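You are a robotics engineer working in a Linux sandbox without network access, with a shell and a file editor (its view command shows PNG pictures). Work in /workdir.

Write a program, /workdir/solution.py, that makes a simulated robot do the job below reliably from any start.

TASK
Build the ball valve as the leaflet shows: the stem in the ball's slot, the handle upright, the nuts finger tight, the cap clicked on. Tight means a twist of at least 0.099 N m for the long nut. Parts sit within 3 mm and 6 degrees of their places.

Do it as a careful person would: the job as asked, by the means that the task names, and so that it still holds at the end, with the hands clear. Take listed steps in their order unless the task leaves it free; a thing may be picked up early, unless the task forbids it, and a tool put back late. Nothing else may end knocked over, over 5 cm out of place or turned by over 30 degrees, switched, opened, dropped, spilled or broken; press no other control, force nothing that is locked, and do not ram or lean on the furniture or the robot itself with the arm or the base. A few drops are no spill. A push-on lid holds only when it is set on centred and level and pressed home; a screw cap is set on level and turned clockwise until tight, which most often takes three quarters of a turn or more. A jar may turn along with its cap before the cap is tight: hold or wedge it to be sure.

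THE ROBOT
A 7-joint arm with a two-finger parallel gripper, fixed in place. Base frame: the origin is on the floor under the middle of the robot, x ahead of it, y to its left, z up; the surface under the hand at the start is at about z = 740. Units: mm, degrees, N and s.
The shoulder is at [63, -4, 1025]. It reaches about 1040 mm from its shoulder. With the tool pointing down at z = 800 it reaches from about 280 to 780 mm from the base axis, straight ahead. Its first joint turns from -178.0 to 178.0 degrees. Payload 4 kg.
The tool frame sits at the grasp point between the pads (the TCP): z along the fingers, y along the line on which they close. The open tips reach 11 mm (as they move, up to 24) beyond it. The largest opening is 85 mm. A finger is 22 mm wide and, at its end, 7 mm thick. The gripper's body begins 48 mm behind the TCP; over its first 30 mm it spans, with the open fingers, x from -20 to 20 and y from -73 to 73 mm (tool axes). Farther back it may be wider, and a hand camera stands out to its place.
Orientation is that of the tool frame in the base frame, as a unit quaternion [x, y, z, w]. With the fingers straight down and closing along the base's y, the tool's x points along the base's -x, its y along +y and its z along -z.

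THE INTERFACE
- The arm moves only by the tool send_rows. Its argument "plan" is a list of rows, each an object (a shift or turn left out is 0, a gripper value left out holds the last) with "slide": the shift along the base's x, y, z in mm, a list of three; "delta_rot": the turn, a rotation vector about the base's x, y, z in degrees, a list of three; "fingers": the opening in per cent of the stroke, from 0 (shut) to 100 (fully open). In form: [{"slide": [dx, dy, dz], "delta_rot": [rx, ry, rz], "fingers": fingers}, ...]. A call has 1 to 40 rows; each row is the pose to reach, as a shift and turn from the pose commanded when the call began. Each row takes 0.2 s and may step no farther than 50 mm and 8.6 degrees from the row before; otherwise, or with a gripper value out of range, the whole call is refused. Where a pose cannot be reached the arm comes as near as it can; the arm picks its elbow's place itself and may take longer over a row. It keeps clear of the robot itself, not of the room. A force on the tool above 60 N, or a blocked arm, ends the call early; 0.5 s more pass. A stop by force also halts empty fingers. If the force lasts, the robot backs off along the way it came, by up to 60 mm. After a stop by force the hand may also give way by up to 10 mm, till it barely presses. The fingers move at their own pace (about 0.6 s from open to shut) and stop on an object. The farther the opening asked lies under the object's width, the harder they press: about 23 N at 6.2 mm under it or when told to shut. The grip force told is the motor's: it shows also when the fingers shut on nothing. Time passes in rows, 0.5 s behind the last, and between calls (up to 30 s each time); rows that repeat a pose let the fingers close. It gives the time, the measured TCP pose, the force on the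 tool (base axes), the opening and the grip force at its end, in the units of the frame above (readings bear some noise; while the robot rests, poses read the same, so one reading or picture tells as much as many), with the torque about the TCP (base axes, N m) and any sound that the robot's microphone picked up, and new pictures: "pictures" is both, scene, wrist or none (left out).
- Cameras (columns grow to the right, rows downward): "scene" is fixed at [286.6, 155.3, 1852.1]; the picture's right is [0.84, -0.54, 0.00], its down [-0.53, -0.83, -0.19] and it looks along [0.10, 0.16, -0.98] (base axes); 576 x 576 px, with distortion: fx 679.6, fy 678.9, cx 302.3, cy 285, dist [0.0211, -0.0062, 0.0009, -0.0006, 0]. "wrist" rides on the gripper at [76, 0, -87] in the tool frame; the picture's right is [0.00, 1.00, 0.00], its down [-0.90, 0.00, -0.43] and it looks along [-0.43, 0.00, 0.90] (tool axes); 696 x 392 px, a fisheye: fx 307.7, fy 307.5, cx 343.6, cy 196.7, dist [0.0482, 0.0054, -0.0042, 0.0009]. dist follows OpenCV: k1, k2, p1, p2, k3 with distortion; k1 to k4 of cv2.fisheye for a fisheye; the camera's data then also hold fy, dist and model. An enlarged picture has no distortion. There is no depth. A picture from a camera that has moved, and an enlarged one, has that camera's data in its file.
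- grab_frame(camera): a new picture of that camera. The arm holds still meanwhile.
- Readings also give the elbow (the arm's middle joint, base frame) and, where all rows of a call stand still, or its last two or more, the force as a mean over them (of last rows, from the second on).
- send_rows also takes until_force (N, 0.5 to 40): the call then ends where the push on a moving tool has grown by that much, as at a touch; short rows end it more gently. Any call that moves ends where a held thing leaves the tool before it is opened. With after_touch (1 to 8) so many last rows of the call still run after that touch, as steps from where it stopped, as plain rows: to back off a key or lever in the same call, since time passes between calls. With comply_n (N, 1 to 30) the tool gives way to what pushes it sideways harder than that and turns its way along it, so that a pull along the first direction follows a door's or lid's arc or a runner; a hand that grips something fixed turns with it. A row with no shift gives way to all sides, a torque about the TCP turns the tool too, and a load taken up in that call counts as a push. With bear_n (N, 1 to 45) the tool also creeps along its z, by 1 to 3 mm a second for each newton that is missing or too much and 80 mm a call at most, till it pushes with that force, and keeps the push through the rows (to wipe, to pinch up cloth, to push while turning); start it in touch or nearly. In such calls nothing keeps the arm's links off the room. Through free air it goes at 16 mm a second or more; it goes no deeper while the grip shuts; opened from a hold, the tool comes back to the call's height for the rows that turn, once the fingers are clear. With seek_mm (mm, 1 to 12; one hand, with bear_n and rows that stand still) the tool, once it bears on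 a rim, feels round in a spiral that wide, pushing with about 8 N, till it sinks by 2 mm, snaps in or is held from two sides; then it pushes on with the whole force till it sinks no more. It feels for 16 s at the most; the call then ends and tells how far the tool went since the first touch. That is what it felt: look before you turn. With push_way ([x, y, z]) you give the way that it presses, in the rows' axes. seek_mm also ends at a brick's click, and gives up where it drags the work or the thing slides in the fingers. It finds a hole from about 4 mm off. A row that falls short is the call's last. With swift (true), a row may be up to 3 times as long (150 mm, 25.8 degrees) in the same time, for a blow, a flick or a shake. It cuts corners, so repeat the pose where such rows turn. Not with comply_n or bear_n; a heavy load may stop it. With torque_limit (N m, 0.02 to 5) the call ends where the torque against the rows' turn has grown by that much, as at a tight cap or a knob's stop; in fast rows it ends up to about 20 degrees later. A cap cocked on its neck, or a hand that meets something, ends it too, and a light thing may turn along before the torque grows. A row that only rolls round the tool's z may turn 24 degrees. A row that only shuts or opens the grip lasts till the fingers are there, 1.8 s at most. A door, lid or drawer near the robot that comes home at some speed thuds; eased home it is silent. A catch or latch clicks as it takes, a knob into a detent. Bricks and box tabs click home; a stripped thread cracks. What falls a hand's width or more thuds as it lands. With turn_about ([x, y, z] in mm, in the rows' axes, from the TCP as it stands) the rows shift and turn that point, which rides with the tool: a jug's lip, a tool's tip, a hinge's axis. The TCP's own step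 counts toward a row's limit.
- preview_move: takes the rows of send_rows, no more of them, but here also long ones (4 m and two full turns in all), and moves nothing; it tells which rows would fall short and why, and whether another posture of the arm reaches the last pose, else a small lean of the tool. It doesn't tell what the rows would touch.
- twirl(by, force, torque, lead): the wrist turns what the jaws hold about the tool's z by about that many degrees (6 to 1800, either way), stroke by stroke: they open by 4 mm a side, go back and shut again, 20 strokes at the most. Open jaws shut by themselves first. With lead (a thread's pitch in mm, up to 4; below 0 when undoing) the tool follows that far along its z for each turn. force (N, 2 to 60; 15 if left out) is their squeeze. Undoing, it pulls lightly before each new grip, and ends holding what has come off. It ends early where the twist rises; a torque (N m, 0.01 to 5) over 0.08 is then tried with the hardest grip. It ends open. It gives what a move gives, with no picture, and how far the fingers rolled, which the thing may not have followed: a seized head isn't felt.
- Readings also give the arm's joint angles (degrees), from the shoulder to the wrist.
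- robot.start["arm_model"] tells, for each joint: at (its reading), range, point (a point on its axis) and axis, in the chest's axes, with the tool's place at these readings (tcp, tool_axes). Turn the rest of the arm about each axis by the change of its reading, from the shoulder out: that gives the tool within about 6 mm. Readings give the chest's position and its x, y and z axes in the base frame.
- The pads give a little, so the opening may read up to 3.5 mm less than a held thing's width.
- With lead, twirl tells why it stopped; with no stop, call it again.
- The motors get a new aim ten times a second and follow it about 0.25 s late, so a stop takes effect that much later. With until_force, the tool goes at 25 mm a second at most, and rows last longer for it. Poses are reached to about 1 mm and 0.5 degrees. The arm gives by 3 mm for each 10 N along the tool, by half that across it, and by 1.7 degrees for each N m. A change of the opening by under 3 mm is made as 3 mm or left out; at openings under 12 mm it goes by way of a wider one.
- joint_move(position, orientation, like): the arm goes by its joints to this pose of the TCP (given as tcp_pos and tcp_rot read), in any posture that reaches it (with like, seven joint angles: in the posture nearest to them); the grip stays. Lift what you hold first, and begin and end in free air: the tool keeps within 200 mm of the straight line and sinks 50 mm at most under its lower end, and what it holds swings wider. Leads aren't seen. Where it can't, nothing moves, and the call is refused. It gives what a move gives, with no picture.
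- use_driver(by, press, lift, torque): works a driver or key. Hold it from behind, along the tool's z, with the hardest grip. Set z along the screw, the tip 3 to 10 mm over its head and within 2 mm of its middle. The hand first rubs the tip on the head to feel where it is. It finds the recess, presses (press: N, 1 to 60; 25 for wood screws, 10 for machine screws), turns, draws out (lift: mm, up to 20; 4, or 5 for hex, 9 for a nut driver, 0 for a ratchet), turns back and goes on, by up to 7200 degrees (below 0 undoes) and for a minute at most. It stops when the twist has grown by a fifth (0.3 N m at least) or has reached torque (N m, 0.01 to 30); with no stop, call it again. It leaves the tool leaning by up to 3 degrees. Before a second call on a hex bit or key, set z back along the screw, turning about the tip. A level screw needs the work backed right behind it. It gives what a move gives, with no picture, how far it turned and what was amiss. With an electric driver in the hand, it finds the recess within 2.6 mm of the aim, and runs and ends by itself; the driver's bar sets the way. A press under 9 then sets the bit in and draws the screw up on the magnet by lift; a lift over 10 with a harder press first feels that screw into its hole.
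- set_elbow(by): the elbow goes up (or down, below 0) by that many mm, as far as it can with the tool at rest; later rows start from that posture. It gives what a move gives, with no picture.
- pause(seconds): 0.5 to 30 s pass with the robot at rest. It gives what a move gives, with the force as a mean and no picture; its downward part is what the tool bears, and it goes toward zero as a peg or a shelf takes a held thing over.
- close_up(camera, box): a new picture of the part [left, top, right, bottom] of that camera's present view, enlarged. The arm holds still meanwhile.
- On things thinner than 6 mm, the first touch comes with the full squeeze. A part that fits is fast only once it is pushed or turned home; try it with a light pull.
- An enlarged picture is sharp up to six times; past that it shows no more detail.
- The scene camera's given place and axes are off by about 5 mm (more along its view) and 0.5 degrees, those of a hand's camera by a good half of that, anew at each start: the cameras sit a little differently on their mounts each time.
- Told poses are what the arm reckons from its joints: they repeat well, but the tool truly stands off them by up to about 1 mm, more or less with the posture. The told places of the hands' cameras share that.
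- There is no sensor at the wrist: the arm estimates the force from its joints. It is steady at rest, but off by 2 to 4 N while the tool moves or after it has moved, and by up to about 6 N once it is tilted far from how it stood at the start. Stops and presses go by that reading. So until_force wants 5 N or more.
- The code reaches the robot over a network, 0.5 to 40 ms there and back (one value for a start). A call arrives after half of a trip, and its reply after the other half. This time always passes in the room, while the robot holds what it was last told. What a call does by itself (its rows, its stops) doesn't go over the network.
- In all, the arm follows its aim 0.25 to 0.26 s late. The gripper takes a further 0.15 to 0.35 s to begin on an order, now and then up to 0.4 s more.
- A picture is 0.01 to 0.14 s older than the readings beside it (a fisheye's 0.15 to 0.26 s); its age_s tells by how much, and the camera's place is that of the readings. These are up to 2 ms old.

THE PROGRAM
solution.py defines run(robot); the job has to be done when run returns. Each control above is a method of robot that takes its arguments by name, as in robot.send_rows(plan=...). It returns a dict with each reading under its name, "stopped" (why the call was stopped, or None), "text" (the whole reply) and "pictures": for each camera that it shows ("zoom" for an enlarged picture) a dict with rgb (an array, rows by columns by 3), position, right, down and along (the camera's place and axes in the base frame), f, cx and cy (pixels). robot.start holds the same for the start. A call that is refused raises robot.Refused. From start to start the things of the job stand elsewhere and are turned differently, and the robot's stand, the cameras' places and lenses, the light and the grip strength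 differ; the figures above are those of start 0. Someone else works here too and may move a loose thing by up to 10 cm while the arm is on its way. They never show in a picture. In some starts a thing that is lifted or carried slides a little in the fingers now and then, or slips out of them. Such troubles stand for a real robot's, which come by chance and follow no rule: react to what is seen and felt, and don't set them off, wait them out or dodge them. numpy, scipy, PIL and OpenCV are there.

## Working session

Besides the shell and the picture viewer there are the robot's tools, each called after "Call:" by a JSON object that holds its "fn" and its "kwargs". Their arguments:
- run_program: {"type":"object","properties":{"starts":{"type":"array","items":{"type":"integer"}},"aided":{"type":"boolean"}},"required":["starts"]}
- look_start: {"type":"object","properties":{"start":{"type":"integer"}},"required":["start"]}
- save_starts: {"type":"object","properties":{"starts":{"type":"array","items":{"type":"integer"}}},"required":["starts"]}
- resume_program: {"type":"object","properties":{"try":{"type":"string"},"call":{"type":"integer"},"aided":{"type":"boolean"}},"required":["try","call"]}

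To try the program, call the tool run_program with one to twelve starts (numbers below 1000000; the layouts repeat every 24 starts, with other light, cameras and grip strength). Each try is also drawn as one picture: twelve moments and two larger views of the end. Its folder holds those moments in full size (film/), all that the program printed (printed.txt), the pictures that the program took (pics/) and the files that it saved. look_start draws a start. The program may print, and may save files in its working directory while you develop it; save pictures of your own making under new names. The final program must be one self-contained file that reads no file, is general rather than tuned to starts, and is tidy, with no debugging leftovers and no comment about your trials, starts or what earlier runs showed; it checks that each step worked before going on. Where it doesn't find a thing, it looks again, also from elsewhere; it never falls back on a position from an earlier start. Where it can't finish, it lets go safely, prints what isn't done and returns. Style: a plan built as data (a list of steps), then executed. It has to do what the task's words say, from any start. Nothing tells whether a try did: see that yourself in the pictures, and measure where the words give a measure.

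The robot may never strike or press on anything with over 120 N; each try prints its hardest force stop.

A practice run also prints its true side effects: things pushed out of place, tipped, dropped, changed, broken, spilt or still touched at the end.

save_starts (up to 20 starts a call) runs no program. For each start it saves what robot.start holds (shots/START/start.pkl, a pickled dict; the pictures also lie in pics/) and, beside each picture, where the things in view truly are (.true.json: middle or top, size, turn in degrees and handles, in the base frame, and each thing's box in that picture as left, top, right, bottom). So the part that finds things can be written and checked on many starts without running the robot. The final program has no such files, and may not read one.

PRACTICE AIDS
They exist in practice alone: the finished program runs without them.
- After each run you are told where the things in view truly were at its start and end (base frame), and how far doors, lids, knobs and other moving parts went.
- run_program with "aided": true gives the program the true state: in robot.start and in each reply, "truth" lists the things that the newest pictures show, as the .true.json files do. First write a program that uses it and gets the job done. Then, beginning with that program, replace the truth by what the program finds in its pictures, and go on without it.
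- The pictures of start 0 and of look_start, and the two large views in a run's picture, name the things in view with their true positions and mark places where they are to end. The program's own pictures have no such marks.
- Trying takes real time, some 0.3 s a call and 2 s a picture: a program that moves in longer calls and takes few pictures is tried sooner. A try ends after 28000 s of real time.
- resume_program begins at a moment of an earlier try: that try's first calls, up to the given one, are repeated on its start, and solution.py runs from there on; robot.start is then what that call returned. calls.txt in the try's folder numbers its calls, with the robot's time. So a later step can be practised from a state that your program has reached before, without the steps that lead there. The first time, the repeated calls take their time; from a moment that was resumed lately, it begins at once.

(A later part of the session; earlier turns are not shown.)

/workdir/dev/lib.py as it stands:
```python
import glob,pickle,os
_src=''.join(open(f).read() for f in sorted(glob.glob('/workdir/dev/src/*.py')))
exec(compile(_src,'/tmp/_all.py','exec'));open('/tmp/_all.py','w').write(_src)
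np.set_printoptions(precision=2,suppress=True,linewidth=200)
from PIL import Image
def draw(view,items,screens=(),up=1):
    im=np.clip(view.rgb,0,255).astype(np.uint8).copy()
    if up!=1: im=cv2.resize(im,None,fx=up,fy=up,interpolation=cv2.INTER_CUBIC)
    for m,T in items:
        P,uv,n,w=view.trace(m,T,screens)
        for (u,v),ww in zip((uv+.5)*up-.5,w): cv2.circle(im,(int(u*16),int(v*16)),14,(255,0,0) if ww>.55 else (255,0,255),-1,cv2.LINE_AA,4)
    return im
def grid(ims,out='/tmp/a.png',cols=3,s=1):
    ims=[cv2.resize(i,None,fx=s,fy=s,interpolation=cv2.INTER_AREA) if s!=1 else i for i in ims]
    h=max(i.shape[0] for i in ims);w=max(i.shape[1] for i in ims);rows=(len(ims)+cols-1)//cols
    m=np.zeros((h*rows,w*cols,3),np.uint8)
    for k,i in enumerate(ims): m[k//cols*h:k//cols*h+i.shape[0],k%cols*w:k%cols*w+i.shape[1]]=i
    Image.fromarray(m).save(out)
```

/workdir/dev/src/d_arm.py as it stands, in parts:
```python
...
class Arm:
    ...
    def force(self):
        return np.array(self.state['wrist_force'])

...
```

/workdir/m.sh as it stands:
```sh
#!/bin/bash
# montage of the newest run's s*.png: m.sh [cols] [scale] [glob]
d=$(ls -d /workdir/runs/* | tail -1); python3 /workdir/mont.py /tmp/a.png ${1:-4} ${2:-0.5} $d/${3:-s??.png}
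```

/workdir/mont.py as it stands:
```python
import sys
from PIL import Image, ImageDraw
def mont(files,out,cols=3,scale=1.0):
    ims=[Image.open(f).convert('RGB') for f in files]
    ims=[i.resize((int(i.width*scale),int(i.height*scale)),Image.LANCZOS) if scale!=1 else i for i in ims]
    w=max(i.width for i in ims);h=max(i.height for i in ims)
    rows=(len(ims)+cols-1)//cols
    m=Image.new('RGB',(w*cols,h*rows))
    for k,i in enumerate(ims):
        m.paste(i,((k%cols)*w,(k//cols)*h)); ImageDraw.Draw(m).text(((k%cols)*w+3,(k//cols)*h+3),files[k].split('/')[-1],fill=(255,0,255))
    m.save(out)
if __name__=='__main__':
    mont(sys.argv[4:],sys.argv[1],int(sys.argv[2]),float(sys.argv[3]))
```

```bash
cd /workdir; ./m.sh 4 0.5; d=$(ls -d runs/* | tail -1); grep -v "true long" $d/printed.txt | grep -v '^$'| head -48
```

```text
  true upper valve end [-0.8  0.7 98. ] [80.0, 80.0, 29.0] 90.10000000000002 3
body [ 0.05  0.31 62.77 -0.04  0.03  0.06] 0.64
stem [  0.4  -43.6   63.04  89.97   1.83  -1.71] 0.81
ring [208.5  -99.83  16.99  89.99  -0.07  -0.07] 0.91
down | tcp [ 209.58 -103.73   50.4 ] lag [ 1.1   3.59 14.15] F [-3.9  -2.01 31.  ] op 34.1 2.3  
grip | tcp [ 209.58 -103.13   51.4 ] lag [ 1.09  4.19 15.15] F [-2.9   1.09 34.8 ] op 0.0 28.0  
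   STOP stopped in row 3: the held thing left the tool; the commanded pose is now the measured one
front | tcp [ 208.09 -107.54  140.8 ] lag [-0.  0.  0.] F [ 1.5  0.3 -1.8] op 0.0 28.6  
ring held moved [-1.86  3.08 -1.14] [-0.07 -3.71 -2.58] 0.24 fixture [ 0.  0.  0.  0.  0. -0.] 0.0
in | tcp [207.72 -71.14 140.6 ] lag [-0.36  0.4  -0.2 ] F [ 0.7  1.2 -0.4] op 0.0 28.8  
[206.44 -68.69  43.38]
push | tcp [208.42 -69.44 140.6 ] lag [ 0.33  0.1  -0.2 ] F [ 0.2  0.8 -0.6] op 0.0 29.1  
push | tcp [207.72 -67.14 140.5 ] lag [-0.37  0.4  -0.3 ] F [ 0.6  0.6 -0.6] op 0.0 28.9  
push | tcp [208.31 -65.24 140.8 ] lag [0.23 0.3  0.  ] F [ 0.4  0.2 -0.9] op 0.0 28.8  
left [  0.03 -49.33  62.81  89.97  -0.14  -0.14] 0.11
  true gland ring [208.37 -99.94  17.  ] [22.0, 22.0, 10.0] 0.09999999999999432 90
handle [260.47 -98.28  40.74  92.93  -0.02   0.07] 0.51
down | tcp [ 260.08 -101.05   58.2 ] lag [-0.4   0.23 -0.2 ] F [ 0.2  0.5 -0.8] op 32.0 0.0  
grip | tcp [ 260.38 -101.25   58.3 ] lag [-0.1   0.03 -0.1 ] F [ 1.7  0.5 -0.8] op 18.5 38.3  
front | tcp [  0.05 -84.1   80.4 ] lag [ 0.05  0.04 -0.04] F [ 0.9  0.7 -1.8] op 18.5 38.3  
handle held moved [ 1.59  0.59 -0.29] [ 0.31  2.92 -0.12] 0.72 fixture [ 0.91  0.68 -0.16  0.    0.01 -0.04] 0.39
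in | tcp [  0.1 -58.5  80.2] lag [ 0.11 -0.36 -0.24] F [ 0.3 -2.4 -1.6] op 18.5 38.2  
[  0.11 -56.76  -0.25]
push | tcp [ -0.2 -58.3  80.2] lag [-0.2  -2.16 -0.24] F [ 0.51 -4.9  -0.9 ] op 18.5 37.7  
push | tcp [ -0.2 -58.1  80.2] lag [-0.2  -3.96 -0.24] F [ 0.51 -8.2   0.  ] op 18.5 38.0  
push | tcp [ -0.5 -58.   80.1] lag [-0.5  -5.86 -0.34] F [  0.92 -11.5    1.7 ] op 18.5 37.5  
left [ -0.55 -60.59  62.7   91.46  -1.02   0.36] 0.56
  true wing handle [ -0.7 -59.3  61. ] [18.0, 69.0, 8.0] 0.09999999999999432 93
cap [ 306.08 -108.64   13.98   89.74   -7.91   -7.91] 0.82
down | tcp [ 305.6  -113.37   31.8 ] lag [ 0.4  0.2 -0.6] F [1.  0.5 0.3] op 30.4 0.0  
grip | tcp [ 305.5  -113.37   31.7 ] lag [ 0.3  0.2 -0.7] F [0.9 0.5 0.4] op 18.5 38.3  
front | tcp [ -0.24 -90.7   80.9 ] lag [-0.39 -0.18  0.29] F [-0.   1.  -0.9] op 18.5 37.3  
cap held moved [-0.78 -0.13  0.08] [ 0.14 -0.03  0.5 ] 0.89 fixture [ 1.21  0.22 -0.    0.01  0.   -0.05] 0.67
in | tcp [  0.03 -76.1   79.4 ] lag [-0.11 -3.58 -1.21] F [ 0.81 -5.4   0.9 ] op 18.5 38.3  
[ -0.4  -71.79  -1.12]
push | tcp [  0.23 -75.    79.8 ] lag [ 0.09 -4.48 -0.81] F [ 1.31 -8.4   2.5 ] op 18.5 37.9  
heard: snap
push | tcp [  0.03 -74.8   79.9 ] lag [-0.12 -6.28 -0.71] F [  0.62 -11.2    4.7 ] op 18.5 37.6  
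push | tcp [ -0.07 -74.7   80.  ] lag [-0.22 -8.18 -0.61] F [  1.22 -12.7    3.3 ] op 18.5 38.0  
push | tcp [ -0.07 -74.5   79.9 ] lag [-0.22 -9.98 -0.71] F [  0.93 -16.4    5.9 ] op 18.5 38.2  
left [  0.05 -71.69  62.77  90.    -0.     0.  ] 0.0
  true stem cap [ -0.68 -71.3   61.  ] [18.0, 16.0, 15.0] 0.09999999999999432 93
touch | tcp [ -0.14 -89.7   80.3 ] lag [0. 0. 0.] F [1.1 0.  0.1] op 0.0 28.0 stopped in row 12: the force on the tool changed by as much  
push | tcp [ -0.24 -89.4   80.2 ] lag [-0.1 -2.7 -0.1] F [ 0.81 -5.2   1.3 ] op 0.0 28.1  
push | tcp [ -0.45 -88.7   80.  ] lag [-0.3 -5.  -0.3] F [ 0.92 -8.9   2.3 ] op 0.0 28.5  
push | tcp [ -0.35 -88.4   80.  ] lag [-0.2 -7.7 -0.3] F [  0.62 -13.5    3.6 ] op 0.0 28.2  
push | tcp [ -0.45 -88.2   80.  ] lag [ -0.3 -10.5  -0.3] F [  0.93 -18.6    5.4 ] op 0.0 28.1  
push | tcp [ -0.65 -88.2   80.1 ] lag [ -0.5 -13.5  -0.2] F [  1.44 -22.2    6.9 ] op 0.0 27.9  
```

View /tmp/a.png

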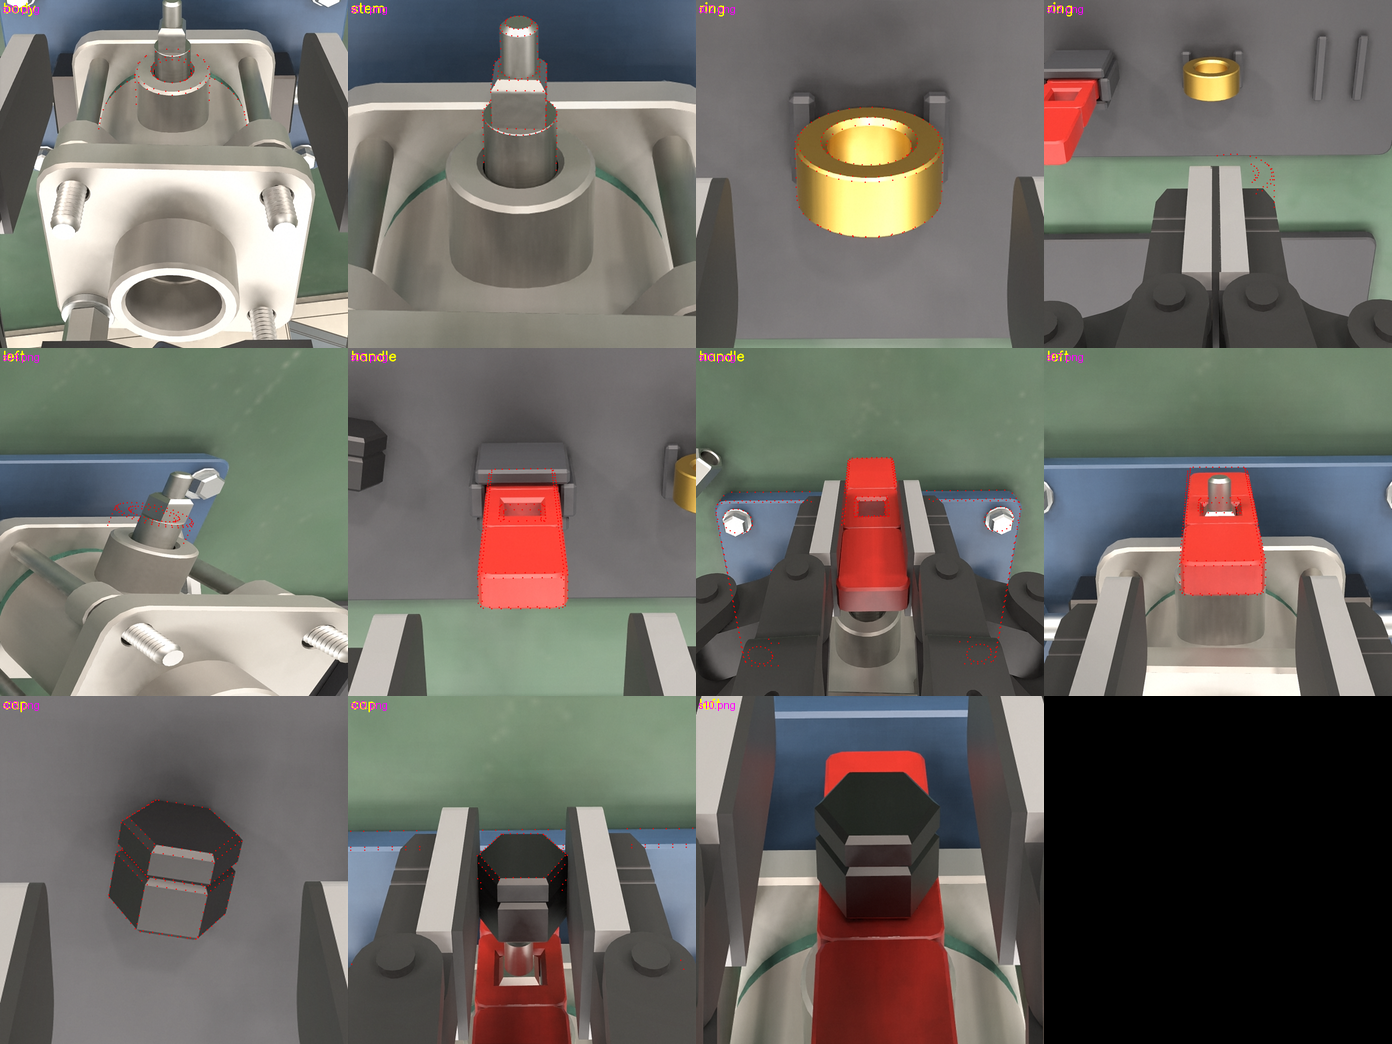

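```bash
cd /workdir
cd dev; python3 - <<'E'
from lib import *
ims=[pickle.load(open(f'../shots/{n}/start.pkl','rb'))['pictures']['wrist']['rgb'] for n in range(24)]
grid(ims,cols=4,s=.5)
E
```

```text
(no output)
```

View /tmp/a.png

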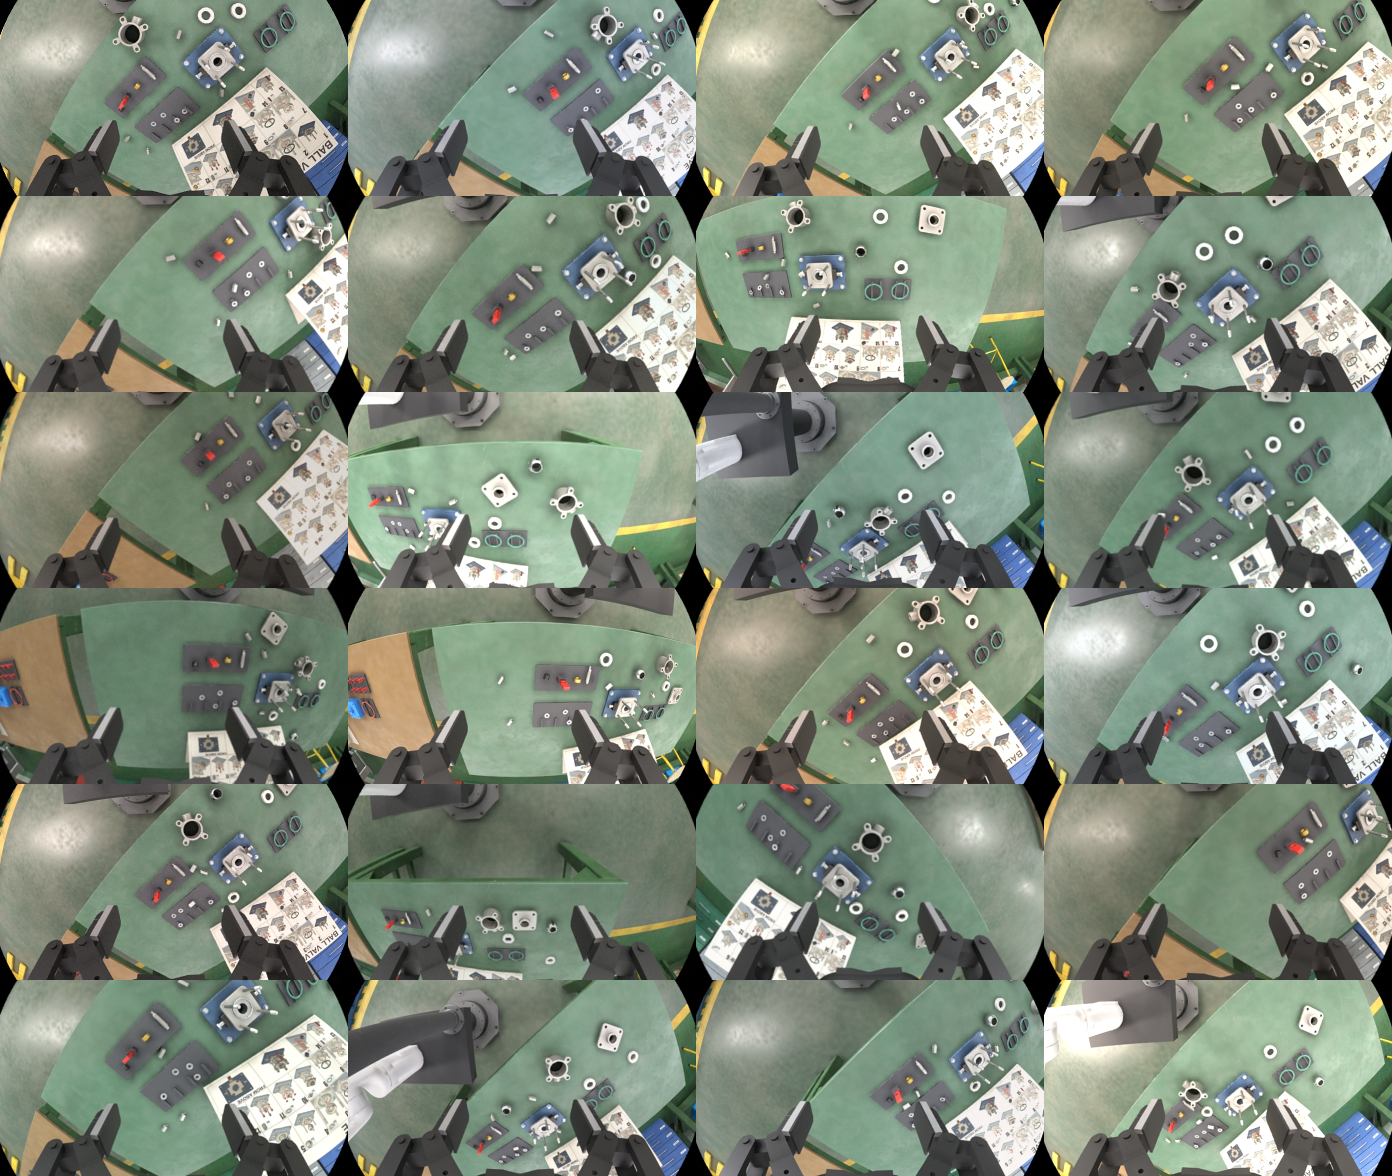

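```bash
cd /workdir; ls dev dev/src; wc -l dev/src/*
```

```text
dev:
ba.py
base.py
dump.py
e1.py
e10.py
e11.py
e12.py
e13.py
e2.py
e3.py
e4.py
e5.py
e6.py
e7.py
e8.py
e9.py
geo0.pkl
geo13.pkl
geo14.pkl
geo4.pkl
lib.py
m0.pkl
m13.pkl
m14.pkl
m4.pkl
mo13.pkl
mo4.pkl
src
t1.py
t2.py
t3.py
t4.py
t5.py
t6.py
tri.py
truth.pkl
x.py

dev/src:
a_geom.py
b_models.py
c_view.py
d_arm.py
  161 dev/src/a_geom.py
   47 dev/src/b_models.py
  144 dev/src/c_view.py
  125 dev/src/d_arm.py
  477 total
```

```bash
cd /workdir/dev; cat src/a_geom.py src/b_models.py
```

```text
from functools import cached_property, lru_cache

import cv2
import numpy as np
from scipy.optimize import least_squares
from scipy.spatial.transform import Rotation

# ---------------------------------------------------------------- poses (4 x 4, mm, degrees)


def shift(x=0.0, y=0.0, z=0.0):
    T = np.eye(4)
    T[:3, 3] = x, y, z
    return T


def turn(x=0.0, y=0.0, z=0.0):
    """The pose that turns by this rotation vector."""
    T = np.eye(4)
    T[:3, :3] = Rotation.from_rotvec([x, y, z], degrees=True).as_matrix()
    return T


def inv(T):
    return np.linalg.inv(T)


def apply(T, points):
    return np.asarray(points, float) @ T[:3, :3].T + T[:3, 3]


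def rotvec(T):
    return Rotation.from_matrix(T[:3, :3]).as_rotvec(degrees=True)


def placed(T, position):
    """The same orientation at another position."""
    T = T.copy()
    T[:3, 3] = position
    return T


def norm(v):
    return np.linalg.norm(v, axis=-1)


def unit(v):
    return v / (norm(v)[..., None] + 1e-12)


def wrap(angle, period=360.0):
    return (angle + period / 2) % period - period / 2


def heading(v):
    return np.degrees(np.arctan2(v[1], v[0]))


def angle_between(a, b):
    return np.degrees(np.arccos(np.clip(unit(np.asarray(a, float)) @ unit(np.asarray(b, float)), -1, 1)))


# ---------------------------------------------------------------- shapes


def outline(sides, half_x, half_y=None, corner=None):
    """A convex outline as its sides' directions and distances; a rounded rectangle with `corner`."""
    a = np.arange(sides) * 2 * np.pi / sides
    normals = np.stack([np.cos(a), np.sin(a)], 1)
    if half_y is None:
        return normals, np.full(sides, float(half_x))
    corner = corner or 0.0
    return normals, np.abs(normals) @ [half_x - corner, half_y - corner] + corner


ROUND = outline(36, 0)


class Solid:
    """An outline swept along z and grown by the profile's (z, offset) pairs; a hole takes stuff away."""

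    def __init__(self, shape, profile, at=None, hole=False):
        self.normals, self.reach = shape
        self.profile = np.array(profile, float)
        self.at = np.eye(4) if at is None else at
        self.back = inv(self.at)
        self.hole = hole

    def contains(self, points, grow):
        p = apply(self.back, points)
        z, offset = self.profile.T
        if self.normals is ROUND[0]:
            out = np.hypot(p[..., 0], p[..., 1])
        else:
            out = (p[..., :2] @ self.normals.T - self.reach).max(-1)
        if self.hole:
            return (out < np.interp(p[..., 2], z, offset) - grow) & (p[..., 2] > z[0] - 1) & (p[..., 2] < z[-1] + 1)
        return (out < np.interp(p[..., 2], z, offset) + grow) & (p[..., 2] > z[0] - grow) & (p[..., 2] < z[-1] + grow)

    def edges(self, spacing):
        """Points on the facets' edges, each with its direction and the normals of its two faces."""
        n, after = self.normals, np.roll(self.normals, -1, 0)
        z, offset = self.profile.T
        corner = np.linalg.inv(np.stack([n, after], 1))
        reach = np.stack([self.reach, np.roll(self.reach, -1)], 1)
        xy = np.einsum('kab,ikb->ika', corner, reach + offset[:, None, None])
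        v = np.dstack([xy, np.broadcast_to(z[:, None], xy.shape[:2])])
        side = np.dstack([np.diff(z)[:, None, None] * n, np.repeat(-np.diff(offset)[:, None], len(n), 1)])
        side = unit(side) * (-1 if self.hole else 1)
        cap = np.tile([0.0, 0.0, 1.0], (1, len(n), 1))
        faces = np.concatenate([-cap, side, cap])
        rings = np.roll(v, 1, 1), v, faces[:-1], faces[1:]
        ribs = v[:-1], v[1:], side, np.roll(side, -1, 1)
        a, b, n1, n2 = (np.concatenate([r.reshape(-1, 3), m.reshape(-1, 3)]) for r, m in zip(rings, ribs))
        count = np.maximum(np.round(norm(b - a) / spacing), norm(b - a) > 0.2 * spacing).astype(int)
        k = np.repeat(np.arange(len(a)), count)
        share = (np.arange(len(k)) - np.repeat(np.cumsum(count) - count, count) + 0.5) / count[k]
        R = self.at[:3, :3].T
        return apply(self.at, a[k] + (b - a)[k] * share[:, None]), unit(b - a)[k] @ R, n1[k] @ R, n2[k] @ R


def slab(shape, z0, z1, grow=0.0, bevel=0.0, at=None, hole=False):
    """A straight solid whose two rims are bevelled."""
    rim = grow + (bevel if hole else -bevel)
    profile = [(z0, rim), (z0 + bevel, grow), (z1 - bevel, grow), (z1, rim)] if bevel else [(z0, grow), (z1, grow)]
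    return Solid(shape, profile, at, hole)


def box(x0, x1, y0, y1, z0, z1, bevel=0.0, hole=False):
    return slab(outline(4, (x1 - x0) / 2, (y1 - y0) / 2), z0, z1, 0, bevel, shift((x0 + x1) / 2, (y0 + y1) / 2), hole)


class Model:
    """A thing's shape, with the edges that a camera may see of it."""
    SIGHT = np.concatenate([[0.8, 1.5, 2.5], np.arange(4, 110, 3.0)])

    def __init__(self, solids, spacing=1.0):
        self.solids = solids
        parts = [s.edges(spacing) for s in solids]
        keep = np.concatenate([~self.contains(p[0], -0.25) & self.contains(p[0], 0.25) for p in parts])
        self.points, self.tangents, self.n1, self.n2 = (np.concatenate(c)[keep] for c in zip(*parts))
        self.crease = (self.n1 * self.n2).sum(1) < 0.88
        self.radius = norm(self.points).max()

    def contains(self, points, grow=0.0):
        inside = np.zeros(points.shape[:-1], bool)
        for s in self.solids:
            inside = inside & ~s.contains(points, grow) if s.hole else inside | s.contains(points, grow)
        return inside

    def visible(self, T, eye, screens=()):
        """Indices and weights of the edge points seen from `eye`; screens are (model, pose) in the way."""
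        sight = unit(apply(inv(T), eye) - self.points)
        a, b = (sight * self.n1).sum(1) > 0, (sight * self.n2).sum(1) > 0
        k = np.flatnonzero((a != b) | (a & b & self.crease))
        rays = self.points[k, None] + sight[k, None] * self.SIGHT[:, None]
        hidden = self.contains(rays[:, self.SIGHT < 2 * self.radius], -0.2).any(1)
        for model, pose in screens:
            hidden |= model.contains(apply(inv(pose) @ T, rays), 0.3).any(1)
        k = k[~hidden]
        return k, np.where(a[k] != b[k], 1.0, 0.5)


# ---------------------------------------------------------------- the things (z along each part's axis)

STUDS = [(-29.0, 29.0), (29.0, 29.0), (-29.0, -29.0), (29.0, -29.0)]
FRONTWARD = turn(x=90)     # lays a part's z toward the front of the fixture, and its y upright
FIXTURE = Model([
    slab(outline(16, 76, 58, 6.4), 0, 9.6, 0, 0.6),
    slab(outline(16, 40, 40, 12), 28.9, 37.8, 0, 0.8),
    *[Solid(ROUND, [(37, 3.74), (92, 3.74), (92.2, 3.95), (108.7, 3.95), (111, 2.95)], shift(x, y)) for x, y in STUDS],
    *[slab(ROUND, 9, 10.5, 7.24, at=shift(x, y)) for x in (-65.1, 65.1) for y in (-47.1, 47.1)],
    *[box(x - 18, x + 18, -16, 16, 9, 28.1) for x in (-34, 34)],
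    Solid(ROUND, [(37, 24.6), (42.9, 24.6), (43.9, 23.6)]),
    Solid(ROUND, [(20, 12.33), (39.84, 12.33), (39.85, 21.25), (42.9, 21.25), (43.9, 22.25)], hole=True),
], 2.0)
SEAL = Model([slab(ROUND, -1.35, 1.35, 29.45), slab(ROUND, -1.35, 1.35, 24.93, hole=True)], 2.0)
SEAT = Model([slab(ROUND, -5.45, 5.45, 20.9, 0.5),
              Solid(ROUND, [(-5.45, 12.35), (1.5, 12.35), (1.51, 13.5), (5.45, 17.9)], hole=True)], 1.5)
LATITUDES = np.linspace(-1, 1, 13) * np.arcsin(15.8 / 20.7)
BALL = Model([Solid(ROUND, 20.7 * np.stack([np.sin(LATITUDES), np.cos(LATITUDES)], 1)),
              slab(ROUND, -15.8, 15.8, 12.4, hole=True), box(-4, 4, -25, -16.6, -16, 16, hole=True)], 1.5)
BODY = Model([
    slab(ROUND, -21.8, 21.8, 29.8),
    *[slab(ROUND, 14, 23.8, 8.2, 0.5, shift(x, y)) for x, y in STUDS],
    *[slab(outline(4, 5.6, 8.2), 14, 23.8, 0, 0.5, turn(z=45 + 90 * k) @ shift(35.4)) for k in range(4)],
    slab(ROUND, 20, 46, 12.45, 0.7, FRONTWARD),
    slab(ROUND, -21.8, 21.8, 24.9, 1, hole=True),
    slab(ROUND, 20, 46, 6.4, 0.8, FRONTWARD, hole=True),
    *[slab(ROUND, 14, 23.8, 4.55, 0.5, shift(x, y), hole=True) for x, y in STUDS],
], 1.5)
END = Model([
    slab(ROUND, -14.7, -8, 24.6), slab(outline(16, 40, 40, 12), -8.5, 0.4, 0, 0.8), slab(ROUND, -1, 14.7, 18.9, 0.8),
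    slab(ROUND, -14.7, 14.7, 13.85, 0.6, hole=True),
    *[slab(ROUND, -8.5, 0.4, 4.4, 0.5, shift(x, y), hole=True) for x, y in STUDS],
], 1.5)
STEM = Model([
    Solid(outline(4, 3.4, 4.65), [(-28.1, -1.2), (-26.6, 0), (-22.3, 0)]),
    Solid(ROUND, [(-22.3, 5.3), (-21.6, 6.02), (11.2, 6.02)]),
    Solid(outline(4, 4.28), [(11.2, 0), (18.35, 0), (19.65, -1)]),
    Solid(ROUND, [(19.65, 2.9), (27.3, 2.9), (28.1, 2.1)]),
], 0.7)
RING = Model([slab(ROUND, -5.07, 5.07, 11, 0.5), slab(ROUND, -5.07, 5.07, 6.37, 0.8, hole=True)], 0.8)
HANDLE = Model([slab(outline(8, 9.2, 34.65, 1.5), -4.1, 4.1, 0, 0.8), slab(outline(4, 4.54), -4.1, 4.1, 0, 1, hole=True)])
CAP = Model([Solid(outline(6, 8), [(-7.45, -0.6), (-6.85, 0), (1.15, 0), (1.85, -0.7), (2.55, 0), (6.65, 0), (7.45, -0.8)], turn(z=30)),
             Solid(ROUND, [(-7.45, 4.05), (-6.65, 3.25), (1.5, 3.25)], hole=True)], 0.7)
WASHER = Model([slab(ROUND, -1, 1, 8.7, 0.3), slab(ROUND, -1, 1, 4.35, 0.5, hole=True)], 0.7)
NUT = Model([slab(outline(6, 6.5), -12, 12, 0, 0.7, turn(z=30)), slab(ROUND, -12, 12, 4.4, 0.9, hole=True)], 0.7)
```

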